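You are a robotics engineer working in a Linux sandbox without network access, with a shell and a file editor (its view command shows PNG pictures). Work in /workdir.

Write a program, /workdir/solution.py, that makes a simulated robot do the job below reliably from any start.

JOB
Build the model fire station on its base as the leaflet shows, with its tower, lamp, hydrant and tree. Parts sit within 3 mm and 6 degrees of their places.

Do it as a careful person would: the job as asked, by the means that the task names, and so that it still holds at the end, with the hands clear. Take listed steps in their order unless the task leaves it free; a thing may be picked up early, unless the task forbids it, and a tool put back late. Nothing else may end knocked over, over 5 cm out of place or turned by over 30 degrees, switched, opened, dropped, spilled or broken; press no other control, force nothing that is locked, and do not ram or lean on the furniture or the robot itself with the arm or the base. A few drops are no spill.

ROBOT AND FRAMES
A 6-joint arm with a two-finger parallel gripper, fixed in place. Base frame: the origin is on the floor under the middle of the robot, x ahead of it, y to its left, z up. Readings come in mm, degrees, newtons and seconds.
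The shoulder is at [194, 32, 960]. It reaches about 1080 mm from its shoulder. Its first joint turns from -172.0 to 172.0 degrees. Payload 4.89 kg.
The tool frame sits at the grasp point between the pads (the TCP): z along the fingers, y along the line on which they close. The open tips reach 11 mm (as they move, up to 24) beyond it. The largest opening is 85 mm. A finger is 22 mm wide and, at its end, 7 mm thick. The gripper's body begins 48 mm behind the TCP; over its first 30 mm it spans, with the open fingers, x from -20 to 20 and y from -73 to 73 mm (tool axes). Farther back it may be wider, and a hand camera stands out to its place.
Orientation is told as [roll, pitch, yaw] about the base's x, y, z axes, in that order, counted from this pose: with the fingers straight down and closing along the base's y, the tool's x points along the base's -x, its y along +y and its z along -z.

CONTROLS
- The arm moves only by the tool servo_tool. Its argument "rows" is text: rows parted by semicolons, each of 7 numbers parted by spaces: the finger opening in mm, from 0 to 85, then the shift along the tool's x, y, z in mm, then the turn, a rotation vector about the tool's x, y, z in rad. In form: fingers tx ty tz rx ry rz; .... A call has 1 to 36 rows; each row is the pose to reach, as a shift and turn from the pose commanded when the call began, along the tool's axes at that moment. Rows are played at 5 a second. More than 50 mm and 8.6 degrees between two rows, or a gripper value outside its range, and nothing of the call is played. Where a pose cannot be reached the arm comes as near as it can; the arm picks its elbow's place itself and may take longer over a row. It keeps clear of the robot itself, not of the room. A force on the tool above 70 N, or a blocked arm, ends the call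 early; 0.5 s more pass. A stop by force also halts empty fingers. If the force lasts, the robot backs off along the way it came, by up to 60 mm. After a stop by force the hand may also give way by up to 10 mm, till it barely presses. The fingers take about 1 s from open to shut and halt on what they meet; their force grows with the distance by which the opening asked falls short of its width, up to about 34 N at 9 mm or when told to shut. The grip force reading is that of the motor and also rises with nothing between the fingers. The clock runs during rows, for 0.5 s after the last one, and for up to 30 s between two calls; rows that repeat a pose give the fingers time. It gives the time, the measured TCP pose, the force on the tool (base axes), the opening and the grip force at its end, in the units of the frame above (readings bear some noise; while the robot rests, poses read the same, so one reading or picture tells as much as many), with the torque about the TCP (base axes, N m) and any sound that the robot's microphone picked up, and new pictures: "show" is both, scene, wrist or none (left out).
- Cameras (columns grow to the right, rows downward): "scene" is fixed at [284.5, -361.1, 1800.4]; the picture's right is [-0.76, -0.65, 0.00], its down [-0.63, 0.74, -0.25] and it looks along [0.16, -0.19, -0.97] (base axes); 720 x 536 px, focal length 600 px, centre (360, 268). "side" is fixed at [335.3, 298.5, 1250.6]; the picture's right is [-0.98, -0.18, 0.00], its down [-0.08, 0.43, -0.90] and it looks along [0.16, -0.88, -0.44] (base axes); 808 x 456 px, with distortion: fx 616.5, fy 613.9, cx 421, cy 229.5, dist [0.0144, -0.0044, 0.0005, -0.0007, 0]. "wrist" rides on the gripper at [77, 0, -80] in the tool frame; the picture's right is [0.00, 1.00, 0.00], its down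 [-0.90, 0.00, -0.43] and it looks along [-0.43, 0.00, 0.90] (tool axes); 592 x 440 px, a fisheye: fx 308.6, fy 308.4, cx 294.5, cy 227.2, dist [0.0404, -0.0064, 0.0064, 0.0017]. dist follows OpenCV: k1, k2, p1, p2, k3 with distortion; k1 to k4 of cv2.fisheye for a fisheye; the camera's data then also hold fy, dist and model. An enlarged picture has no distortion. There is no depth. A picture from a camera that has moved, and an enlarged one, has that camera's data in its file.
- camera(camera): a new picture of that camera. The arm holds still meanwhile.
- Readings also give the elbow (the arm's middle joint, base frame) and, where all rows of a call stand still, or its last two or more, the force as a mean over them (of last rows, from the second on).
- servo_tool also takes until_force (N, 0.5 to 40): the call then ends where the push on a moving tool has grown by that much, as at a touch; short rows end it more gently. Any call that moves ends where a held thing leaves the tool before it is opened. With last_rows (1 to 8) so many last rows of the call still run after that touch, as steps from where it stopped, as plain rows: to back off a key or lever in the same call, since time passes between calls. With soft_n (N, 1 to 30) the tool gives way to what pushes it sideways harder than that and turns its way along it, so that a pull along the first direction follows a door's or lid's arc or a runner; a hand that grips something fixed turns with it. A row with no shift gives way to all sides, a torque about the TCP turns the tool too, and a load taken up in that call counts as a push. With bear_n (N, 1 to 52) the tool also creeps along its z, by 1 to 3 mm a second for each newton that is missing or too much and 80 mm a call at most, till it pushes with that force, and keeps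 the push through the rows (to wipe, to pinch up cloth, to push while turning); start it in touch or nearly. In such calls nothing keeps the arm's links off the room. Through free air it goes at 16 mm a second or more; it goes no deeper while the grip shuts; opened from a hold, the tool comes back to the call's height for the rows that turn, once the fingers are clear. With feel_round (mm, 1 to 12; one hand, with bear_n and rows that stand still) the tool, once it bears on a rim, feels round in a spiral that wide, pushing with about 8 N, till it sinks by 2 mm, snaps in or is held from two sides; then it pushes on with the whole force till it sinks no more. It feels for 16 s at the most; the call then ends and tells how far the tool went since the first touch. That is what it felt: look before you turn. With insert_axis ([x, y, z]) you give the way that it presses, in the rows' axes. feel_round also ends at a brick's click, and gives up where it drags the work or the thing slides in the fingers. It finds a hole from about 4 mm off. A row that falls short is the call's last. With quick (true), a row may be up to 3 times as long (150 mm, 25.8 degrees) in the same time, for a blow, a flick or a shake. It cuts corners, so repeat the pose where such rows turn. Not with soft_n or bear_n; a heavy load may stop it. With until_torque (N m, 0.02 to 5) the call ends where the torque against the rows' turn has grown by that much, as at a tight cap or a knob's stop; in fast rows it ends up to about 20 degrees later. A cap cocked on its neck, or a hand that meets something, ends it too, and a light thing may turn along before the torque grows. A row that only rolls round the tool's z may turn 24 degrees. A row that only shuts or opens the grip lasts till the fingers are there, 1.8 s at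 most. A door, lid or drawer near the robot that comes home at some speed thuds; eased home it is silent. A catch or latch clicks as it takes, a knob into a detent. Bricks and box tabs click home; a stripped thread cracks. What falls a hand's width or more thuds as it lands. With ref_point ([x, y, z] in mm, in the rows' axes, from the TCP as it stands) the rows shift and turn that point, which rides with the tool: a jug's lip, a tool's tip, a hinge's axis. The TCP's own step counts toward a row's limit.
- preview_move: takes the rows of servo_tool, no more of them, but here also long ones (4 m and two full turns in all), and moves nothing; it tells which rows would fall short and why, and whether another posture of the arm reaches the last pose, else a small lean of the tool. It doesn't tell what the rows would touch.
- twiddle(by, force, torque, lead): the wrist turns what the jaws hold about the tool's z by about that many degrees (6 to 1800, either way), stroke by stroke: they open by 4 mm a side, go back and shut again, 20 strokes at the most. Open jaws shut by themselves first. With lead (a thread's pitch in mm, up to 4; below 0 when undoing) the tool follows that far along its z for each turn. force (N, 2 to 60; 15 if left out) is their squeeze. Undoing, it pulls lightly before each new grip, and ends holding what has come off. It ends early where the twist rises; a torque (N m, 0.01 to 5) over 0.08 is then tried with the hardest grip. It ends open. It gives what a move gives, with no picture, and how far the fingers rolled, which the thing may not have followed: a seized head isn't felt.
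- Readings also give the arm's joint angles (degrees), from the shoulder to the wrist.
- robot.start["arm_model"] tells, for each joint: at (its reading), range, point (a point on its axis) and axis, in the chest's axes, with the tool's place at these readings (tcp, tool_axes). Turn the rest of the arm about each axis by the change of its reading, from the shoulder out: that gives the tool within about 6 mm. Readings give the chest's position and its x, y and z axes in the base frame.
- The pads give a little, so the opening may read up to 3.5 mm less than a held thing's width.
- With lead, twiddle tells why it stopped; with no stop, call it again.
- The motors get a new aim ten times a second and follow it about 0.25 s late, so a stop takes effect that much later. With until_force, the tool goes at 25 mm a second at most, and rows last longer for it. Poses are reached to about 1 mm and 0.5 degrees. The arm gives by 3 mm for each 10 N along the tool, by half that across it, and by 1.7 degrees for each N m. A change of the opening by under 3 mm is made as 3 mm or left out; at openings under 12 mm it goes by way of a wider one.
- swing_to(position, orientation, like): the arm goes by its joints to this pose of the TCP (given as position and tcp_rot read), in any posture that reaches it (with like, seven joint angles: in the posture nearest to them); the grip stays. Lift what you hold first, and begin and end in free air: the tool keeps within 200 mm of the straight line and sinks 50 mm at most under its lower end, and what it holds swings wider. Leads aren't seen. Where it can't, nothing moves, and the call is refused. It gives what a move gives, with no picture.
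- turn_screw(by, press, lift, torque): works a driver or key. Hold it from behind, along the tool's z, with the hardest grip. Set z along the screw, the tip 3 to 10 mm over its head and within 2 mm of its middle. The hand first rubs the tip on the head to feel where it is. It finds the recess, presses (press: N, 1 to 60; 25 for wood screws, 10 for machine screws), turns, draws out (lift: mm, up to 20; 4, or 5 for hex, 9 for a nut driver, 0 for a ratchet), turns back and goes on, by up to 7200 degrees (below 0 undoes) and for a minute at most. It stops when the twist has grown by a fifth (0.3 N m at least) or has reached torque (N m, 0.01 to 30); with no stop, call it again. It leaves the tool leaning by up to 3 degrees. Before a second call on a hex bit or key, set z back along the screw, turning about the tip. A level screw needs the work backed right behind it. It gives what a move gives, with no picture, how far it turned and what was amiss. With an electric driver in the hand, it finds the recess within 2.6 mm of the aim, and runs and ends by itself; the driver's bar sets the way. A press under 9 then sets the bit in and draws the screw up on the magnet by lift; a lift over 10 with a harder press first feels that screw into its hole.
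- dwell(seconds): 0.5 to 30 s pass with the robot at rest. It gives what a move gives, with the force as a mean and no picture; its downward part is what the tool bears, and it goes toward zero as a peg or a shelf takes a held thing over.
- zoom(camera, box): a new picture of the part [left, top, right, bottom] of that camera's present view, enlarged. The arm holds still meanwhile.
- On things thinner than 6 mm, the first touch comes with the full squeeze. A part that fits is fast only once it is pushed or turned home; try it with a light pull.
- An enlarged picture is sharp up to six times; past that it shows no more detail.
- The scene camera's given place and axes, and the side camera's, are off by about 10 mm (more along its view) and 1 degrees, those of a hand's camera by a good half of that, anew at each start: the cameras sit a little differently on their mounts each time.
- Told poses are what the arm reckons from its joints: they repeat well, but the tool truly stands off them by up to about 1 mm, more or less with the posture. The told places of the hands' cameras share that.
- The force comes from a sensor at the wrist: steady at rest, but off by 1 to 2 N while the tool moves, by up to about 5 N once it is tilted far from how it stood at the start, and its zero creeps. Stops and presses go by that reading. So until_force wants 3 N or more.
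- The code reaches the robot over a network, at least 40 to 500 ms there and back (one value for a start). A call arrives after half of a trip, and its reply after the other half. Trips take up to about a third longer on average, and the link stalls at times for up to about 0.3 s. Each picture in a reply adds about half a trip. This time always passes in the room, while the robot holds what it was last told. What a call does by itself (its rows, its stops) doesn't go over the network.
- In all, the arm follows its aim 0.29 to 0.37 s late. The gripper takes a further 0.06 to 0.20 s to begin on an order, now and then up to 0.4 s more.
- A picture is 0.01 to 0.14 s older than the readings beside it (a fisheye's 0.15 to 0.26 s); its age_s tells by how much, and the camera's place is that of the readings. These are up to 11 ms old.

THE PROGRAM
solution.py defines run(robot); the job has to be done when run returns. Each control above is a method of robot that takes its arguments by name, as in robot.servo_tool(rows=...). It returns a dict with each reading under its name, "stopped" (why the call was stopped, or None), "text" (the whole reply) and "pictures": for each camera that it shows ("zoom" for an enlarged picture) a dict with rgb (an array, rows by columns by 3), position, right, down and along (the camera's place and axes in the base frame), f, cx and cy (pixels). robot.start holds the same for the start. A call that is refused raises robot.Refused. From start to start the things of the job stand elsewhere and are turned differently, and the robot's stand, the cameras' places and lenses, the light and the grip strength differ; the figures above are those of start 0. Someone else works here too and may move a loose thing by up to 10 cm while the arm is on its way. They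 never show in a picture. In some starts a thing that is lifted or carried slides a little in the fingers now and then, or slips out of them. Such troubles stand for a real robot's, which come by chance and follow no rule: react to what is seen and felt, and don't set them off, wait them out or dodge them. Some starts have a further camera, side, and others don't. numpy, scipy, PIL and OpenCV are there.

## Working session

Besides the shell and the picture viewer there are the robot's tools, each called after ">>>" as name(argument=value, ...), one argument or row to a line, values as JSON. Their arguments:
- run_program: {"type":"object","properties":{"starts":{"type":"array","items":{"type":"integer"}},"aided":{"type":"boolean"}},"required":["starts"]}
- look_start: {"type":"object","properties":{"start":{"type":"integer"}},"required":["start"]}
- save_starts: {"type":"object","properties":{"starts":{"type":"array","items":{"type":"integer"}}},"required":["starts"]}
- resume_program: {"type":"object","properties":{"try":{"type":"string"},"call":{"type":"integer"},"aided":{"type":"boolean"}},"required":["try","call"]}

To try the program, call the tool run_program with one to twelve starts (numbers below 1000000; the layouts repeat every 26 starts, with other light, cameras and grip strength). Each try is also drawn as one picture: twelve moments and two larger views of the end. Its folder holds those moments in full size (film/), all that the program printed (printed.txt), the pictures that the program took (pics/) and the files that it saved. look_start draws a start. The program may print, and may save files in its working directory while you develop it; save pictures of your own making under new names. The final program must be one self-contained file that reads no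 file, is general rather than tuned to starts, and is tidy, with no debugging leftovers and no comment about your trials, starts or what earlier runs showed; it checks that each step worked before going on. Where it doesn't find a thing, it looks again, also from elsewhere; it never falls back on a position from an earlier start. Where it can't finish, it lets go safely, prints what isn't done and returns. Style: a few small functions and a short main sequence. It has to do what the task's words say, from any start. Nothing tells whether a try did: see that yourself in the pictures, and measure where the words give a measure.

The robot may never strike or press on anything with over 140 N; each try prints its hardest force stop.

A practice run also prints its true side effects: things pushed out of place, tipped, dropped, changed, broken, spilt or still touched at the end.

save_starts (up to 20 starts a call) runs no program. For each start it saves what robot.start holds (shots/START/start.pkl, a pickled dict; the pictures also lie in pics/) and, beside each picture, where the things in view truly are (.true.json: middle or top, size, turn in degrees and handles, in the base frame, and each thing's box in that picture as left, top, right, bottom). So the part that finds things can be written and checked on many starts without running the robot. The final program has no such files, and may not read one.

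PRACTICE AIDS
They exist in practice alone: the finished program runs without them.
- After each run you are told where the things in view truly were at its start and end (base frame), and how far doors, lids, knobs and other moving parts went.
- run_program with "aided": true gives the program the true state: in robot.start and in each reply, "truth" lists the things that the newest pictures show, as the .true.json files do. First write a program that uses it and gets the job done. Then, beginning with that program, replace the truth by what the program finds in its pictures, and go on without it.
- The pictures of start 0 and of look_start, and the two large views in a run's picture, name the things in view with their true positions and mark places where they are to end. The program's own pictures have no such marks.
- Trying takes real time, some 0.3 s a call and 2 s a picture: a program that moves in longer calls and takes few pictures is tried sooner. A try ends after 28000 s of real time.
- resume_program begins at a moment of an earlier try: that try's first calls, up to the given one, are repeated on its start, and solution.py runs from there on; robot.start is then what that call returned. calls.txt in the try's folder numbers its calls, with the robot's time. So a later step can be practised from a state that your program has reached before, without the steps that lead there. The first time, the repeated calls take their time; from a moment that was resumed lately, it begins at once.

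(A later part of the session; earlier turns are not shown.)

>>> run_program(
  starts=[262,263,265,274,275,277,278,283,284,285],
  aided=true,
)

```text
start 262: the program ran to its end; ended at 906 s after 391 calls; force stops 0; side effects: none; picture: runs/035_start262/film.png
truly, at the start (base frame, mm): diorama base middle [546.0, -476.0, 803.0], turned -89.0 degrees; long brick wall middle [614.0, -230.0, 790.0], turned -89.0 degrees; short brick wall middle [539.0, -276.0, 790.0], turned -89.0 degrees; short brick wall middle [538.0, -176.0, 790.0], turned -89.0 degrees; red bay door middle [462.0, -278.0, 774.0], turned -89.0 degrees; red bay door middle [461.0, -178.0, 774.0], turned -89.0 degrees; name wall middle [392.0, -414.0, 764.0], turned -89.0 degrees; station roof middle [590.0, -776.0, 761.0], turned -177.0 degrees; hose tower middle [465.0, -842.0, 803.0], turned -43.0 degrees; belfry middle [326.0, -732.0, 767.0], turned 168.0 degrees; green spire middle [437.0, -649.0, 765.0], turned 19.0 degrees; street lamp middle [346.0, -329.0, 782.0], turned -142.0 degrees; hydrant middle [337.0, -658.0, 757.0], turned -33.0 degrees; model tree middle [361.0, -607.0, 783.0], turned 30.0 degrees
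truly, at the end (base frame, mm): diorama base middle [546.0, -476.0, 803.0], turned -89.0 degrees; long brick wall middle [607.0, -441.0, 810.0], turned -89.0 degrees; short brick wall middle [568.0, -371.0, 810.0], turned 1.0 degrees; short brick wall middle [570.0, -511.0, 810.0], turned 1.0 degrees; red bay door middle [529.0, -406.0, 794.0], turned -89.0 degrees; red bay door middle [531.0, -477.0, 794.0], turned -89.0 degrees; name wall middle [530.0, -442.0, 836.0], turned -89.0 degrees; station roof middle [569.0, -441.0, 865.0], turned -89.0 degrees; hose tower middle [589.0, -568.0, 823.0], turned -89.0 degrees; belfry middle [589.0, -568.0, 891.0], turned 91.0 degrees; green spire middle [589.0, -569.0, 920.0], turned 91.0 degrees; street lamp middle [484.0, -366.0, 802.0], turned -130.0 degrees; hydrant middle [484.0, -521.0, 777.0], turned 39.0 degrees; model tree middle [503.0, -573.0, 803.0], turned -55.0 degrees; leaflet middle [815.0, -535.0, 873.0], turned -92.0 degrees; black work board middle [488.0, -477.0, 749.0], turned -89.0 degrees
Not done: nothing

start 263: the program ran to its end; ended at 982 s after 411 calls; force stops 0; side effects: none; picture: runs/035_start263/film.png
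truly, at the start (base frame, mm): diorama base middle [547.0, -547.0, 803.0], turned -90.0 degrees; long brick wall middle [619.0, -302.0, 790.0], turned -90.0 degrees; short brick wall middle [544.0, -347.0, 790.0], turned -90.0 degrees; short brick wall middle [544.0, -247.0, 790.0], turned -90.0 degrees; red bay door middle [467.0, -347.0, 774.0], turned -90.0 degrees; red bay door middle [467.0, -247.0, 774.0], turned -90.0 degrees; name wall middle [394.0, -482.0, 764.0], turned -90.0 degrees; station roof middle [593.0, -865.0, 761.0], turned 107.0 degrees; hose tower middle [431.0, -920.0, 803.0], turned -8.0 degrees; belfry middle [327.0, -758.0, 767.0], turned -94.0 degrees; green spire middle [408.0, -656.0, 765.0], turned -32.0 degrees; street lamp middle [400.0, -357.0, 782.0], turned 17.0 degrees; hydrant middle [308.0, -612.0, 749.0], turned -153.0 degrees; model tree middle [354.0, -404.0, 783.0], turned -8.0 degrees
truly, at the end (base frame, mm): diorama base middle [547.0, -547.0, 803.0], turned -90.0 degrees; long brick wall middle [609.0, -512.0, 810.0], turned -90.0 degrees; short brick wall middle [571.0, -442.0, 810.0], turned 0.0 degrees; short brick wall middle [571.0, -582.0, 810.0], turned 0.0 degrees; red bay door middle [532.0, -477.0, 794.0], turned -90.0 degrees; red bay door middle [532.0, -547.0, 794.0], turned -90.0 degrees; name wall middle [533.0, -512.0, 836.0], turned -90.0 degrees; station roof middle [571.0, -512.0, 865.0], turned 90.0 degrees; hose tower middle [589.0, -639.0, 823.0], turned 0.0 degrees; belfry middle [589.0, -639.0, 891.0], turned -90.0 degrees; green spire middle [589.0, -640.0, 920.0], turned 0.0 degrees; street lamp middle [487.0, -435.0, 802.0], turned 79.0 degrees; hydrant middle [486.0, -591.0, 777.0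], turned -161.0 degrees; model tree middle [504.0, -643.0, 803.0], turned -6.0 degrees; black work board middle [489.0, -547.0, 749.0], turned -90.0 degrees; leaflet middle [818.0, -607.0, 873.0], turned -78.0 degrees
Not done: nothing

start 265: the program ran to its end; ended at 1405 s after 555 calls; force stops 1, the hardest at 70 N; side effects: station side on the floor; picture: runs/035_start265/film.png
truly, at the start (base frame, mm): diorama base middle [647.0, -497.0, 803.0], turned -90.0 degrees; long brick wall middle [719.0, -252.0, 790.0], turned -90.0 degrees; short brick wall middle [644.0, -297.0, 790.0], turned -90.0 degrees; short brick wall middle [644.0, -197.0, 790.0], turned -90.0 degrees; red bay door middle [567.0, -297.0, 774.0], turned -90.0 degrees; red bay door middle [567.0, -197.0, 774.0], turned -90.0 degrees; name wall middle [494.0, -432.0, 764.0], turned -90.0 degrees; station roof middle [676.0, -829.0, 761.0], turned -112.0 degrees; hose tower middle [421.0, -425.0, 803.0], turned -6.0 degrees; belfry middle [438.0, -514.0, 767.0], turned -138.0 degrees; green spire middle [474.0, -645.0, 765.0], turned -157.0 degrees; street lamp middle [579.0, -701.0, 782.0], turned -60.0 degrees; hydrant middle [569.0, -345.0, 757.0], turned 7.0 degrees; model tree middle [433.0, -787.0, 783.0], turned 178.0 degrees; black work board middle [589.0, -497.0, 749.0], turned -90.0 degrees
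truly, at the end (base frame, mm): diorama base middle [647.0, -497.0, 803.0], turned -90.0 degrees; long brick wall middle [710.0, -462.0, 810.0], turned -90.0 degrees; short brick wall middle [-26.0, 1616.0, 3.0], turned -29.0 degrees; short brick wall middle [671.0, -532.0, 810.0], turned 0.0 degrees; red bay door middle [632.0, -427.0, 794.0], turned -90.0 degrees; red bay door middle [632.0, -497.0, 794.0], turned -90.0 degrees; name wall middle [632.0, -462.0, 836.0], turned -90.0 degrees; station roof middle [671.0, -462.0, 865.0], turned -90.0 degrees; hose tower middle [689.0, -589.0, 823.0], turned -90.0 degrees; belfry middle [690.0, -588.0, 891.0], turned -90.0 degrees; green spire middle [689.0, -588.0, 920.0], turned 0.0 degrees; street lamp middle [587.0, -385.0, 802.0], turned -19.0 degrees; hydrant middle [585.0, -541.0, 777.0], turned 86.0 degrees; model tree middle [603.0, -593.0, 803.0], turned 123.0 degrees; black work board middle [589.0, -497.0, 749.0], turned -90.0 degrees; leaflet middle [886.0, -442.0, 873.0], turned -88.0 degrees
Looking again: the arm was stopped on its way, or lost what it held
Looking again: the left wall is not where it was
Looking again: the left wall is not where it was
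Looking again: the left wall is not where it was
GIVEN UP left wall
Looking again: the left wall is not where it was
Looking again: the right wall does not go down onto its place
Not done: nothing

start 274: the program ran to its end; ended at 1214 s after 494 calls; force stops 0; side effects: none; picture: runs/035_start274/film.png
truly, at the start (base frame, mm): diorama base middle [597.0, -347.0, 803.0], turned -90.0 degrees; long brick wall middle [669.0, -102.0, 790.0], turned -90.0 degrees; short brick wall middle [594.0, -147.0, 790.0], turned -90.0 degrees; short brick wall middle [594.0, -47.0, 790.0], turned -90.0 degrees; red bay door middle [517.0, -147.0, 774.0], turned -90.0 degrees; red bay door middle [517.0, -47.0, 774.0], turned -90.0 degrees; name wall middle [444.0, -282.0, 764.0], turned -90.0 degrees; station roof middle [704.0, -644.0, 761.0], turned -14.0 degrees; hose tower middle [556.0, -533.0, 803.0], turned 32.0 degrees; belfry middle [480.0, -383.0, 767.0], turned 66.0 degrees; green spire middle [454.0, -457.0, 765.0], turned 77.0 degrees; street lamp middle [360.0, -527.0, 774.0], turned -64.0 degrees; hydrant middle [408.0, -285.0, 757.0], turned 159.0 degrees; model tree middle [423.0, -649.0, 783.0], turned 112.0 degrees; black work board middle [539.0, -347.0, 749.0], turned -90.0 degrees
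truly, at the end (base frame, mm): diorama base middle [602.0, -317.0, 803.0], turned -89.0 degrees; long brick wall middle [664.0, -282.0, 810.0], turned -89.0 degrees; short brick wall middle [624.0, -212.0, 810.0], turned 1.0 degrees; short brick wall middle [626.0, -352.0, 810.0], turned 1.0 degrees; red bay door middle [587.0, -247.0, 794.0], turned -89.0 degrees; red bay door middle [587.0, -317.0, 794.0], turned -90.0 degrees; name wall middle [587.0, -283.0, 836.0], turned -89.0 degrees; station roof middle [625.0, -282.0, 865.0], turned -89.0 degrees; hose tower middle [645.0, -409.0, 823.0], turned 0.0 degrees; belfry middle [645.0, -409.0, 891.0], turned 0.0 degrees; green spire middle [644.0, -409.0, 920.0], turned 90.0 degrees; street lamp middle [541.0, -206.0, 802.0], turned -110.0 degrees; hydrant middle [540.0, -362.0, 777.0], turned -118.0 degrees; model tree middle [559.0, -413.0, 803.0], turned -96.0 degrees; black work board middle [539.0, -347.0, 749.0], turned -90.0 degrees; leaflet middle [853.0, -254.0, 873.0], turned -93.0 degrees
Looking again: the arm was stopped on its way, or lost what it held
Looking again: the arm was stopped on its way, or lost what it held
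Not done: nothing

start 275: the program ran to its end; ended at 1174 s after 432 calls; force stops 0; side effects: none; picture: runs/035_start275/film.png
truly, at the start (base frame, mm): diorama base middle [601.0, -385.0, 803.0], turned -90.0 degrees; long brick wall middle [674.0, -141.0, 790.0], turned -90.0 degrees; short brick wall middle [599.0, -185.0, 790.0], turned -90.0 degrees; short brick wall middle [599.0, -85.0, 790.0], turned -90.0 degrees; red bay door middle [522.0, -185.0, 774.0], turned -90.0 degrees; red bay door middle [522.0, -85.0, 774.0], turned -90.0 degrees; name wall middle [448.0, -320.0, 764.0], turned -90.0 degrees; station roof middle [705.0, -704.0, 761.0], turned 174.0 degrees; hose tower middle [395.0, -734.0, 803.0], turned 124.0 degrees; belfry middle [509.0, -720.0, 767.0], turned 108.0 degrees; green spire middle [537.0, -644.0, 765.0], turned 29.0 degrees; street lamp middle [388.0, -528.0, 782.0], turned -78.0 degrees; hydrant middle [363.0, -388.0, 749.0], turned -161.0 degrees; model tree middle [454.0, -480.0, 783.0], turned 24.0 degrees; black work board middle [543.0, -385.0, 749.0], turned -90.0 degrees; leaflet middle [869.0, -364.0, 873.0], turned -96.0 degrees
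truly, at the end (base frame, mm): diorama base middle [601.0, -385.0, 803.0], turned -90.0 degrees; long brick wall middle [663.0, -351.0, 810.0], turned -90.0 degrees; short brick wall middle [625.0, -281.0, 810.0], turned 0.0 degrees; short brick wall middle [624.0, -421.0, 810.0], turned 0.0 degrees; red bay door middle [586.0, -316.0, 794.0], turned -90.0 degrees; red bay door middle [586.0, -385.0, 794.0], turned -90.0 degrees; name wall middle [586.0, -350.0, 836.0], turned -90.0 degrees; station roof middle [624.0, -351.0, 865.0], turned 90.0 degrees; hose tower middle [642.0, -478.0, 823.0], turned 179.0 degrees; belfry middle [642.0, -478.0, 891.0], turned 180.0 degrees; green spire middle [642.0, -478.0, 920.0], turned -90.0 degrees; street lamp middle [541.0, -273.0, 802.0], turned -50.0 degrees; hydrant middle [538.0, -429.0, 777.0], turned -171.0 degrees; model tree middle [556.0, -481.0, 803.0], turned 54.0 degrees; black work board middle [543.0, -385.0, 749.0], turned -90.0 degrees; leaflet middle [869.0, -364.0, 873.0], turned -96.0 degrees
Looking again: the arm was stopped on its way, or lost what it held
Not done: nothing

start 277: the program ran to its end; ended at 1149 s after 446 calls; force stops 0; side effects: none; picture: runs/035_start277/film.png
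truly, at the start (base frame, mm): diorama base middle [597.0, -397.0, 803.0], turned -90.0 degrees; long brick wall middle [669.0, -152.0, 790.0], turned -90.0 degrees; short brick wall middle [594.0, -197.0, 790.0], turned -90.0 degrees; short brick wall middle [594.0, -97.0, 790.0], turned -90.0 degrees; red bay door middle [517.0, -197.0, 774.0], turned -90.0 degrees; red bay door middle [517.0, -97.0, 774.0], turned -90.0 degrees; name wall middle [444.0, -332.0, 764.0], turned -90.0 degrees; station roof middle [622.0, -696.0, 761.0], turned 105.0 degrees; hose tower middle [480.0, -649.0, 803.0], turned -140.0 degrees; belfry middle [385.0, -585.0, 767.0], turned 162.0 degrees; green spire middle [356.0, -696.0, 763.0], turned 157.0 degrees; street lamp middle [375.0, -531.0, 782.0], turned -168.0 degrees; hydrant middle [362.0, -497.0, 749.0], turned 96.0 degrees; model tree middle [391.0, -381.0, 783.0], turned -68.0 degrees
truly, at the end (base frame, mm): diorama base middle [597.0, -397.0, 803.0], turned -90.0 degrees; long brick wall middle [660.0, -362.0, 810.0], turned -90.0 degrees; short brick wall middle [621.0, -291.0, 810.0], turned 0.0 degrees; short brick wall middle [621.0, -432.0, 810.0], turned 0.0 degrees; red bay door middle [582.0, -326.0, 794.0], turned -90.0 degrees; red bay door middle [582.0, -397.0, 794.0], turned -90.0 degrees; name wall middle [582.0, -362.0, 836.0], turned -90.0 degrees; station roof middle [621.0, -362.0, 865.0], turned 90.0 degrees; hose tower middle [639.0, -489.0, 823.0], turned 0.0 degrees; belfry middle [639.0, -489.0, 891.0], turned 180.0 degrees; green spire middle [640.0, -489.0, 920.0], turned -180.0 degrees; street lamp middle [537.0, -285.0, 802.0], turned -47.0 degrees; hydrant middle [535.0, -440.0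, 777.0], turned 73.0 degrees; model tree middle [553.0, -492.0, 803.0], turned -71.0 degrees; black work board middle [539.0, -397.0, 749.0], turned -90.0 degrees; leaflet middle [858.0, -486.0, 873.0], turned -95.0 degrees
Looking again: the arm was stopped on its way, or lost what it held
Not done: nothing

start 278: the program ran to its end; ended at 934 s after 402 calls; force stops 0; side effects: none; picture: runs/035_start278/film.png
truly, at the start (base frame, mm): diorama base middle [499.0, -452.0, 803.0], turned -90.0 degrees; long brick wall middle [572.0, -207.0, 790.0], turned -90.0 degrees; short brick wall middle [497.0, -252.0, 790.0], turned -90.0 degrees; short brick wall middle [497.0, -152.0, 790.0], turned -90.0 degrees; red bay door middle [420.0, -252.0, 774.0], turned -90.0 degrees; red bay door middle [420.0, -152.0, 774.0], turned -90.0 degrees; name wall middle [346.0, -386.0, 764.0], turned -90.0 degrees; station roof middle [597.0, -734.0, 761.0], turned -179.0 degrees; hose tower middle [287.0, -518.0, 803.0], turned 4.0 degrees; belfry middle [472.0, -680.0, 767.0], turned -107.0 degrees; green spire middle [275.0, -403.0, 765.0], turned -159.0 degrees; street lamp middle [341.0, -766.0, 782.0], turned 97.0 degrees; hydrant middle [464.0, -625.0, 757.0], turned -127.0 degrees; model tree middle [305.0, -624.0, 783.0], turned -17.0 degrees; leaflet middle [775.0, -379.0, 873.0], turned -82.0 degrees; black work board middle [441.0, -452.0, 749.0], turned -90.0 degrees
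truly, at the end (base frame, mm): diorama base middle [499.0, -452.0, 803.0], turned -90.0 degrees; long brick wall middle [561.0, -418.0, 810.0], turned -90.0 degrees; short brick wall middle [523.0, -347.0, 810.0], turned 0.0 degrees; short brick wall middle [522.0, -487.0, 810.0], turned 0.0 degrees; red bay door middle [484.0, -382.0, 794.0], turned -91.0 degrees; red bay door middle [484.0, -452.0, 794.0], turned -90.0 degrees; name wall middle [484.0, -417.0, 836.0], turned -91.0 degrees; station roof middle [522.0, -417.0, 865.0], turned 90.0 degrees; hose tower middle [540.0, -545.0, 823.0], turned 90.0 degrees; belfry middle [541.0, -544.0, 891.0], turned 180.0 degrees; green spire middle [541.0, -545.0, 920.0], turned 0.0 degrees; street lamp middle [439.0, -340.0, 802.0], turned -136.0 degrees; hydrant middle [436.0, -496.0, 777.0], turned 63.0 degrees; model tree middle [455.0, -548.0, 803.0], turned -33.0 degrees; black work board middle [441.0, -452.0, 749.0], turned -90.0 degrees; leaflet middle [775.0, -379.0, 873.0], turned -82.0 degrees
Not done: nothing

start 283: the program ran to its end; ended at 1003 s after 407 calls; force stops 0; side effects: none; picture: runs/035_start283/film.png
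truly, at the start (base frame, mm): diorama base middle [646.0, -428.0, 803.0], turned -89.0 degrees; long brick wall middle [715.0, -182.0, 790.0], turned -89.0 degrees; short brick wall middle [641.0, -228.0, 790.0], turned -89.0 degrees; short brick wall middle [639.0, -128.0, 790.0], turned -89.0 degrees; red bay door middle [564.0, -229.0, 774.0], turned -89.0 degrees; red bay door middle [562.0, -129.0, 774.0], turned -89.0 degrees; name wall middle [492.0, -365.0, 764.0], turned -89.0 degrees; station roof middle [730.0, -710.0, 761.0], turned 6.0 degrees; hose tower middle [466.0, -511.0, 803.0], turned 4.0 degrees; belfry middle [496.0, -752.0, 767.0], turned 77.0 degrees; green spire middle [463.0, -574.0, 765.0], turned 93.0 degrees; street lamp middle [610.0, -636.0, 782.0], turned 17.0 degrees; hydrant middle [467.0, -305.0, 757.0], turned -145.0 degrees; model tree middle [424.0, -446.0, 783.0], turned 2.0 degrees
truly, at the end (base frame, mm): diorama base middle [646.0, -428.0, 803.0], turned -89.0 degrees; long brick wall middle [708.0, -393.0, 810.0], turned -89.0 degrees; short brick wall middle [668.0, -323.0, 810.0], turned 1.0 degrees; short brick wall middle [670.0, -463.0, 810.0], turned 1.0 degrees; red bay door middle [630.0, -359.0, 794.0], turned -89.0 degrees; red bay door middle [632.0, -428.0, 794.0], turned -89.0 degrees; name wall middle [631.0, -394.0, 836.0], turned -89.0 degrees; station roof middle [669.0, -393.0, 865.0], turned -89.0 degrees; hose tower middle [690.0, -519.0, 823.0], turned 1.0 degrees; belfry middle [689.0, -519.0, 891.0], turned 1.0 degrees; green spire middle [690.0, -519.0, 920.0], turned 91.0 degrees; street lamp middle [585.0, -317.0, 802.0], turned 92.0 degrees; hydrant middle [585.0, -473.0, 777.0], turned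 -31.0 degrees; model tree middle [603.0, -525.0, 803.0], turned -158.0 degrees; black work board middle [588.0, -429.0, 749.0], turned -89.0 degrees; leaflet middle [907.0, -300.0, 873.0], turned -85.0 degrees
Not done: nothing

start 284: the program ran to its end; ended at 1033 s after 421 calls; force stops 0; side effects: none; picture: runs/035_start284/film.png
truly, at the start (base frame, mm): diorama base middle [644.0, -515.0, 803.0], turned -90.0 degrees; long brick wall middle [715.0, -270.0, 790.0], turned -90.0 degrees; short brick wall middle [640.0, -315.0, 790.0], turned -90.0 degrees; short brick wall middle [640.0, -215.0, 790.0], turned -90.0 degrees; red bay door middle [563.0, -315.0, 774.0], turned -90.0 degrees; red bay door middle [563.0, -215.0, 774.0], turned -90.0 degrees; name wall middle [491.0, -451.0, 764.0], turned -90.0 degrees; station roof middle [688.0, -765.0, 761.0], turned -87.0 degrees; hose tower middle [464.0, -679.0, 803.0], turned 180.0 degrees; belfry middle [498.0, -604.0, 767.0], turned -170.0 degrees; green spire middle [403.0, -834.0, 763.0], turned -132.0 degrees; street lamp middle [540.0, -867.0, 782.0], turned -133.0 degrees; hydrant middle [458.0, -511.0, 757.0], turned 56.0 degrees; model tree middle [598.0, -848.0, 783.0], turned -86.0 degrees
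truly, at the end (base frame, mm): diorama base middle [644.0, -515.0, 803.0], turned -90.0 degrees; long brick wall middle [706.0, -480.0, 810.0], turned -90.0 degrees; short brick wall middle [667.0, -410.0, 810.0], turned 0.0 degrees; short brick wall middle [668.0, -550.0, 810.0], turned 0.0 degrees; red bay door middle [629.0, -445.0, 794.0], turned -89.0 degrees; red bay door middle [629.0, -515.0, 794.0], turned -89.0 degrees; name wall middle [629.0, -480.0, 836.0], turned -90.0 degrees; station roof middle [667.0, -480.0, 865.0], turned -90.0 degrees; hose tower middle [687.0, -607.0, 823.0], turned -180.0 degrees; belfry middle [687.0, -607.0, 891.0], turned -180.0 degrees; green spire middle [686.0, -607.0, 920.0], turned 0.0 degrees; street lamp middle [583.0, -403.0, 802.0], turned -96.0 degrees; hydrant middle [582.0, -559.0, 777.0], turned 28.0 degrees; model tree middle [601.0, -611.0, 803.0], turned -3.0 degrees; black work board middle [586.0, -515.0, 749.0], turned -90.0 degrees; leaflet middle [911.0, -496.0, 873.0], turned -98.0 degrees
Not done: nothing

start 285: the program ran to its end; ended at 1212 s after 442 calls; force stops 0; side effects: none; picture: runs/035_start285/film.png
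truly, at the start (base frame, mm): diorama base middle [647.0, -397.0, 803.0], turned -90.0 degrees; long brick wall middle [719.0, -152.0, 790.0], turned -90.0 degrees; short brick wall middle [644.0, -197.0, 790.0], turned -90.0 degrees; short brick wall middle [644.0, -97.0, 790.0], turned -90.0 degrees; red bay door middle [567.0, -197.0, 774.0], turned -90.0 degrees; red bay door middle [567.0, -97.0, 774.0], turned -90.0 degrees; name wall middle [494.0, -332.0, 764.0], turned -90.0 degrees; station roof middle [749.0, -712.0, 761.0], turned 85.0 degrees; hose tower middle [492.0, -758.0, 803.0], turned 98.0 degrees; belfry middle [513.0, -599.0, 767.0], turned 156.0 degrees; green spire middle [562.0, -768.0, 765.0], turned 44.0 degrees; street lamp middle [444.0, -483.0, 782.0], turned -72.0 degrees; hydrant middle [408.0, -612.0, 749.0], turned 125.0 degrees; model tree middle [429.0, -407.0, 783.0], turned -2.0 degrees
truly, at the end (base frame, mm): diorama base middle [647.0, -397.0, 803.0], turned -90.0 degrees; long brick wall middle [709.0, -362.0, 810.0], turned -90.0 degrees; short brick wall middle [670.0, -292.0, 810.0], turned 0.0 degrees; short brick wall middle [670.0, -432.0, 810.0], turned 0.0 degrees; red bay door middle [632.0, -327.0, 794.0], turned -90.0 degrees; red bay door middle [632.0, -397.0, 794.0], turned 90.0 degrees; name wall middle [632.0, -362.0, 836.0], turned -90.0 degrees; station roof middle [670.0, -362.0, 865.0], turned -90.0 degrees; hose tower middle [689.0, -489.0, 823.0], turned 90.0 degrees; belfry middle [689.0, -489.0, 891.0], turned 89.0 degrees; green spire middle [689.0, -489.0, 920.0], turned 89.0 degrees; street lamp middle [587.0, -285.0, 802.0], turned -124.0 degrees; hydrant middle [585.0, -441.0, 777.0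], turned 106.0 degrees; model tree middle [603.0, -493.0, 803.0], turned 58.0 degrees; black work board middle [589.0, -397.0, 749.0], turned -90.0 degrees; leaflet middle [907.0, -323.0, 873.0], turned -93.0 degrees
Looking again: the arm was stopped on its way, or lost what it held
Not done: nothing
```

```bash
cd /workdir && ls && ls runs | tail -15 && python3 dev/rep.py runs/035_* && wc -l src/*.py
```

```text
__pycache__
dev
mk.sh
pics
runs
shots
solution.py
src
start0
032_start12
032_start13
032_start141
033_start10
034_start10
035_start262
035_start263
035_start265
035_start274
035_start275
035_start277
035_start278
035_start283
035_start284
035_start285
== runs/035_start262
   [201 471] measure roof (0.27 -0.17 0.07 | 0.07 -0.01 0.02) 0.59 TRUE-est [-0.8 -0.5  0.6] tilt 0
== runs/035_start263
   [65 175] hold 5.9 (-0.13 0.12 0.01 | -0.00 -0.02 0.07) 0.85 (-0.37 0.17 0.34 | 0.03 -0.02 0.16) 0.86 (2.82 -0.01 -1.18 | -0.20 -3.07 -0.11) 0.82 TRUE-est [0.2 0.4 1.1] tilt 0
   [247 611] measure tower (-0.07 0.70 0.04 | -0.22 0.03 0.17) 0.82 TRUE-est [-0.  -0.1  2.2] tilt 0
   [268 654] known right door 0.37 0.52
== runs/035_start265
   [19 37] find belfry 4 0.54 ((438.39 -513.75 747.78 | 0.00 -0.00 132.54), TRUE-est [-0.4 -0.2  0.8] tilt 0)
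   [64 166] TROUBLE the arm was stopped on its way, or lost what it held [stopped in row 8: the force on the tool ]
   [77 194] find left wall 4 0.40 False
   [77 194] find left wall 4 0.20 ((562.90 -597.43 801.29 | -148.98 85.00 -59.11), TRUE-est [ 80.9 358.7  -8.2] tilt 0)
   [81 233] find left wall 2 0.50 ((652.23 -525.09 849.66 | -70.27 -75.68 -13.17), TRUE-est [ -3.9 286.6 -63.2] tilt 0)
   [85 247] find left wall 4 0.40 False
   [85 247] TROUBLE the left wall is not where it was []
   [98 285] find left wall 4 0.40 False
   [98 285] find left wall 4 0.43 ((837.24 -530.73 753.86 | -39.81 49.47 69.86), TRUE-est [-176.5  301.6   15.3] tilt 0)
   [102 322] find left wall 2 0.32 ((812.93 -515.99 806.39 | -168.04 37.94 -79.95), TRUE-est [-173.1  292.7   15.9] tilt 0)
   [106 340] find left wall 4 0.40 False
   [106 340] TROUBLE the left wall is not where it was []
   [119 374] find left wall 4 0.40 False
   [119 374] find left wall 4 0.15 ((684.35 -423.13 850.90 | 32.05 30.05 -63.05), TRUE-est [-28.6 252.  -91.6] tilt 0)
   [123 410] find left wall 2 0.38 ((842.47 -535.63 741.15 | 40.33 -36.18 -111.21), TRUE-est [-180.   311.3   23.1] tilt 0)
   [128 432] find left wall 4 0.40 False
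   [128 432] TROUBLE the left wall is not where it was []
   [141 466] find left wall 4 0.40 False
   [141 466] find left wall 4 0.29 ((666.51 -390.91 768.13 | 0.00 0.00 -1.93), TRUE-est [-22.5 193.9 -20. ] tilt 0)
   [145 503] find left wall 2 0.19 ((620.48 -590.34 799.64 | -101.20 -90.00 0.00), TRUE-est [ 15.4 352.3  -9.6] tilt 0)
   [149 521] find left wall 4 0.40 False
   [149 521] GIVEN UP left wall
   [149 521] TROUBLE the left wall is not where it was []
   [180 596] hold 5.9 (-0.02 0.06 0.03 | -0.01 -0.04 0.05) 0.64 (0.21 0.13 11.11 | 0.05 0.01 0.04) 0.80 (-0.11 0.12 7.85 | 0.07 -1.18 0.05) 0.74 TRUE-est [  1.6   0.1 -18.9] tilt 0
   [190 610]   lower 80.5 (-0.10 -0.34 90.99 | 0.07 0.35 0.04) [-0.8 -0.3  1.3] 5.9 [stopped in row 3: the force on the tool ]
   [192 611] hold 5.9 (0.16 0.05 0.10 | -0.14 -0.15 -0.03) 0.71 (-4.08 -0.10 9.65 | -0.39 -0.15 0.12) 0.85 (-0.65 0.05 7.78 | -0.36 -2.92 -0.05) 0.83 TRUE-est [ 2.6 -0.4 -8.2] tilt 1
   [203 630]   lower 4 (0.72 -0.11 52.16 | -0.02 0.25 0.00) [ 1.6  0.6 -1.3] 5.9 [stopped in row 14: the force on the tool]
   [205 632] hold 5.9 (0.05 -0.11 0.11 | 0.17 0.01 0.00) 0.91 (-0.01 -0.12 0.25 | 0.16 0.02 0.00) 0.86 (1.73 0.05 -6.16 | 0.26 -0.22 -0.15) 0.72 TRUE-est [-1.9 -0.4  2.2] tilt 2
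   [212 644]   lower 4 (0.52 -0.46 55.17 | -0.19 0.04 -0.05) [ 1.3  0.  -1.7] 5.9 [stopped in row 13: the force on the tool]
   [216 659] hold 5.9 (0.02 0.08 -0.08 | 0.16 0.17 -0.03) 0.90 (0.19 0.08 -0.46 | 0.16 0.16 -0.02) 0.85 (1.67 0.08 -4.01 | 0.16 -0.37 0.00) 0.73 TRUE-est [0.3 1.6 2. ] tilt 2
   [221 671] TROUBLE the right wall does not go down onto its place []
   [339 928] hold 5.9 (0.01 0.00 0.01 | 0.00 0.00 -0.05) 0.83 (0.05 0.01 0.00 | 0.00 -0.01 -0.05) 0.78 (0.46 -0.01 -0.15 | 0.00 -0.70 -0.04) 0.73 TRUE-est [-0.2  0.7 -2.1] tilt 4
   [343 935]   lower 4 (-0.25 -0.04 13.63 | 0.06 0.96 -0.08) [-0.1 -0.5 -4.9] 5.9 [stopped in row 9: the force on the tool ]
   [344 937]   lower -6 (-0.17 -0.06 13.49 | -0.05 0.72 -0.06) [-0.4 -0.2  0.5] 5.9 [stopped in row 8: the force on the tool ]
   [348 943] measure name wall (0.01 0.40 0.12 | -0.03 0.00 0.03) 0.61 TRUE-est [-0.2 -0.1 11.2] tilt 2
   [439 1126] known left door 0.39 0.53
   call 65 ['heard: thud, thud, thud']
== runs/035_start274
   [19 39] calibrated (-4.14 3.41 6.04 | -0.14 0.05 -0.14) 1.0050025572705816 base (594.47 -345.80 743.34 | -0.05 0.07 -89.91) 0.14 0.35
   [38 82] find lamp 4 0.43 ((359.47 -527.65 739.82 | 0.00 0.00 87.65), TRUE-est [ 0.5  0.6 -0.2] tilt 0)
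   [89 228] hold 6.0 (0.00 -0.02 0.01 | -0.01 -0.00 -0.07) 0.61 (-0.01 -0.05 11.53 | -0.02 -0.33 0.05) 0.79 (0.82 -0.12 11.02 | -0.02 -1.24 0.05) 0.76 TRUE-est [  0.2   1.  -10.3] tilt 0
   [212 502] hold 6.0 (-0.12 -0.13 -0.01 | -0.03 0.09 0.03) 0.79 (0.07 -0.01 2.59 | 0.11 0.01 -0.07) 0.81 (-0.15 -0.04 1.55 | 0.09 1.23 -0.08) 0.78 TRUE-est [ 0.4  0.5 -2.5] tilt 0
   [241 565] TROUBLE the arm was stopped on its way, or lost what it held [stopped in row 12: the held thing left t]
   [254 601] find base 2 0.54 ((601.44 -317.82 747.89 | -0.00 -0.00 -89.40), TRUE-est [0.6 0.8 0.5] tilt 0)
   [264 661] known left door 0.30 0.65 right door 0.28 0.52
   [412 993] TROUBLE the arm was stopped on its way, or lost what it held [stopped in row 9: the held thing left th]
   [490 1188] find base 4 0.57 ((600.42 -318.50 747.68 | -0.00 -0.00 -89.48), TRUE-est [1.6 1.5 0.7] tilt 0)
   call 241 ['stopped in row 12: the held thing left the tool; the commanded pose is now the measured on']
   call 412 ['stopped in row 9: the held thing left the tool; the commanded pose is now the measured one']
== runs/035_start275
   [98 286] hold 5.9 (-0.03 -0.14 -0.08 | 0.10 0.25 -0.03) 0.80 (1.34 -0.06 -2.45 | 0.15 0.06 -0.11) 0.79 (1.10 -0.13 2.72 | 0.12 -1.31 0.01) 0.84 TRUE-est [ 0.7 -0.3 -2.4] tilt 0
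   [127 360] hold 5.9 (0.14 -0.03 0.08 | -0.07 0.05 -0.03) 0.77 (-0.75 -0.02 3.68 | -0.08 -0.03 -0.00) 0.81 (0.37 -0.03 3.32 | -0.08 -2.54 -0.02) 0.84 TRUE-est [ 0.4  0.3 -3.5] tilt 3
   [205 558] known right door 0.26 0.53
   [271 740] hold 34.1 (-0.08 -0.11 -0.01 | 0.01 0.02 -0.03) 0.45 (-1.06 0.31 23.76 | -0.37 -0.03 0.27) 0.56 (-0.77 0.33 23.34 | -0.56 10.29 0.16) 0.82 TRUE-est [  0.1  -2.6 -22.9] tilt 11
   [300 811] TROUBLE the arm was stopped on its way, or lost what it held [stopped in row 10: the held thing left t]
   call 300 ['stopped in row 10: the held thing left the tool; the commanded pose is now the measured on']
== runs/035_start277
   [213 559] hold 27.6 (-0.05 0.16 0.05 | -0.09 -0.07 0.12) 0.45 (0.06 -0.02 4.86 | -0.03 0.03 0.09) 0.82 (0.06 -0.03 4.86 | -0.04 0.04 0.09) 0.78 TRUE-est [-0.8 -0.9 -4.8] tilt 0
   [220 573]   lower -6 (-0.10 0.40 3.01 | -0.00 -0.04 0.03) [0.3 0.3 0.8] 28.1 [stopped in row 12: the force on the tool]
   [222 575] hold 28.1 (-0.03 -0.13 0.12 | 0.16 -0.07 -0.03) 0.45 (0.00 -0.04 2.66 | -0.03 0.07 0.01) 0.84 (-0.00 -0.04 2.67 | -0.03 0.09 0.02) 0.80 TRUE-est [-0.3 -1.  -2. ] tilt 0
   [312 796] TROUBLE the arm was stopped on its way, or lost what it held [stopped in row 20: the held thing left t, heard: thud]
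   [343 875] measure belfry (0.48 -1.25 -0.01 | 0.00 -0.00 0.04) 0.98 TRUE-est [-1.8 -0.9  0.7] tilt 0
   [381 971] plan hydrant cost 13.5 ((-6.71 0.00 30.77 | 180.00 38.00 180.00), 20, (535.90 -440.06 767.72 | -0.00 0.00 -30.00))
   call 312 ['heard: thud', 'stopped in row 20: the held thing left the tool; the commanded pose is now the measured on']
== runs/035_start278
   [152 362] hold 6.1 (0.22 -0.04 0.20 | -0.05 -0.14 -0.08) 0.76 (0.59 -0.07 4.83 | -0.05 0.08 -0.01) 0.86 (-0.34 -0.07 4.56 | -0.05 2.74 0.01) 0.89 TRUE-est [ 0.1 -0.2 -4.3] tilt 3
   [200 466] known left door 0.26 0.60 right door 0.30 0.54
   [350 809] hold 12.0 (0.35 0.05 0.30 | 0.04 -0.03 0.01) 0.85 (-2.22 -0.00 3.89 | 0.06 -0.09 0.02) 0.87 (0.29 0.06 0.87 | -0.06 6.86 -0.02) 0.90 TRUE-est [ 1.3 -0.5  0.2] tilt 6
   [378 874] hold 13.1 (0.31 0.15 0.17 | -0.25 0.27 0.00) 0.61 (0.13 0.12 3.00 | -0.31 0.02 0.00) 0.87 (0.10 0.12 3.03 | -0.31 0.03 -0.00) 0.83 TRUE-est [ 0.1 -0.5 -2.8] tilt 0
== runs/035_start283
   [70 191] hold 5.9 (-0.03 0.00 0.02 | 0.02 -0.11 -0.09) 0.86 (0.30 0.02 -0.05 | 0.03 -0.39 -0.08) 0.87 (-1.61 -0.08 0.70 | -0.02 1.48 -0.09) 0.81 TRUE-est [0.  0.4 1. ] tilt 0
== runs/035_start284
   [23 75] find long wall 2 0.75 ((714.23 -269.34 746.08 | 0.00 0.00 -89.61), TRUE-est [ 0.8 -0.7  2.1] tilt 0)
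   [28 90] measure long wall (-0.50 0.00 0.02 | -0.05 -0.02 -0.08) 0.97 TRUE-est [ 0.8 -0.7  2.1] tilt 0
   [33 100] measure long wall (0.54 0.03 0.29 | -0.25 -0.18 -0.04) 0.94 TRUE-est [ 0.7 -1.2  2.1] tilt 0
   [170 398] find name wall 2 0.64 ((489.09 -450.01 746.46 | -1.32 0.22 -89.70), TRUE-est [ 1.5 -0.9  1.7] tilt 0)
   [174 414] find name wall 4 0.52 ((489.95 -450.26 746.69 | -0.00 -0.00 -89.43), TRUE-est [ 1.1 -0.7  1.5] tilt 0)
   [205 492] find roof 2 0.59 ((687.01 -763.97 746.28 | 0.00 -0.00 93.27), TRUE-est [ 1.  -1.   2.2] tilt 0)
   [210 518] find roof 4 0.62 ((687.07 -763.91 746.49 | 0.00 -0.00 93.23), TRUE-est [ 0.9 -1.1  2. ] tilt 0)
   [215 555] measure roof (0.19 -0.00 0.14 | -0.01 0.05 -0.01) 0.67 TRUE-est [ 0.9 -1.1  2. ] tilt 0
   [220 562] measure roof (-0.24 -0.07 0.36 | -0.15 0.18 -0.12) 0.73 TRUE-est [ 0.9 -0.9  1.9] tilt 0
   [250 619] measure tower (-0.16 -0.13 0.19 | -0.15 0.04 0.07) 0.96 TRUE-est [ 0.4 -1.1  2.3] tilt 0
   [327 788] find tree 2 0.68 ((597.47 -847.44 745.83 | 0.11 -0.26 67.64), TRUE-est [ 0.5 -0.4  2.4] tilt 0)
   [332 806] measure tree (0.26 0.03 0.04 | -0.02 0.03 0.01) 0.71 TRUE-est [ 0.5 -0.4  2.4] tilt 0
   [337 815] measure tree (-0.24 -0.18 0.62 | 0.01 0.58 -0.05) 0.65 TRUE-est [ 0.5 -0.1  2.4] tilt 0
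   [382 919] known left door 0.38 0.50
== runs/035_start285
   [134 374]   lower -6 (0.19 0.17 2.17 | -0.20 0.12 0.14) [0.8 0.1 0.2] 5.9 [stopped in row 7: the force on the tool ]
   [155 426] TROUBLE the arm was stopped on its way, or lost what it held [stopped in row 7: the held thing left th]
   [236 677] known right door 0.24 0.50
   [277 778] hold 38.1 (-0.24 -0.07 0.00 | 0.05 -0.15 0.02) 0.45 (-0.94 -0.06 8.98 | 0.22 -0.06 0.07) 0.89 (-0.92 -0.06 8.95 | 0.22 -0.08 0.07) 0.85 TRUE-est [ 0.4  0.2 -8.2] tilt 0
   [329 911] hold 40.0 (0.15 -0.06 0.12 | -0.13 0.12 -0.27) 0.87 (0.13 -0.25 0.22 | 0.10 0.33 -0.00) 0.84 (-0.54 -0.10 1.12 | -0.02 4.81 0.05) 0.83 TRUE-est [-0.  0. -5.] tilt 3
   [333 920]   lower -6 (0.31 0.16 2.71 | -0.16 -0.05 -0.18) [0.6 0.  1.1] 40.0 [stopped in row 14: the force on the tool]
   [335 922] hold 40.0 (-0.07 0.07 0.02 | -0.12 0.13 -0.07) 0.85 (-0.49 0.02 0.68 | -0.06 0.39 0.07) 0.85 (-0.36 0.04 0.74 | 0.01 2.91 0.17) 0.81 TRUE-est [ 0.8 -0.1 -4.6] tilt 3
   [338 928]   lower -6 (0.17 0.14 2.03 | -0.01 0.04 0.28) [0.3 0.1 0.9] 40.0 [stopped in row 15: the force on the tool]
   call 155 ['stopped in row 7: the held thing left the tool; the commanded pose is now the measured one']
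  159 src/a_geom.py
  149 src/b_kit.py
  144 src/c_arm.py
  237 src/d_vision.py
  329 src/f_bench.py
  295 src/g_work.py
   38 src/y_main.py
 1351 total
```

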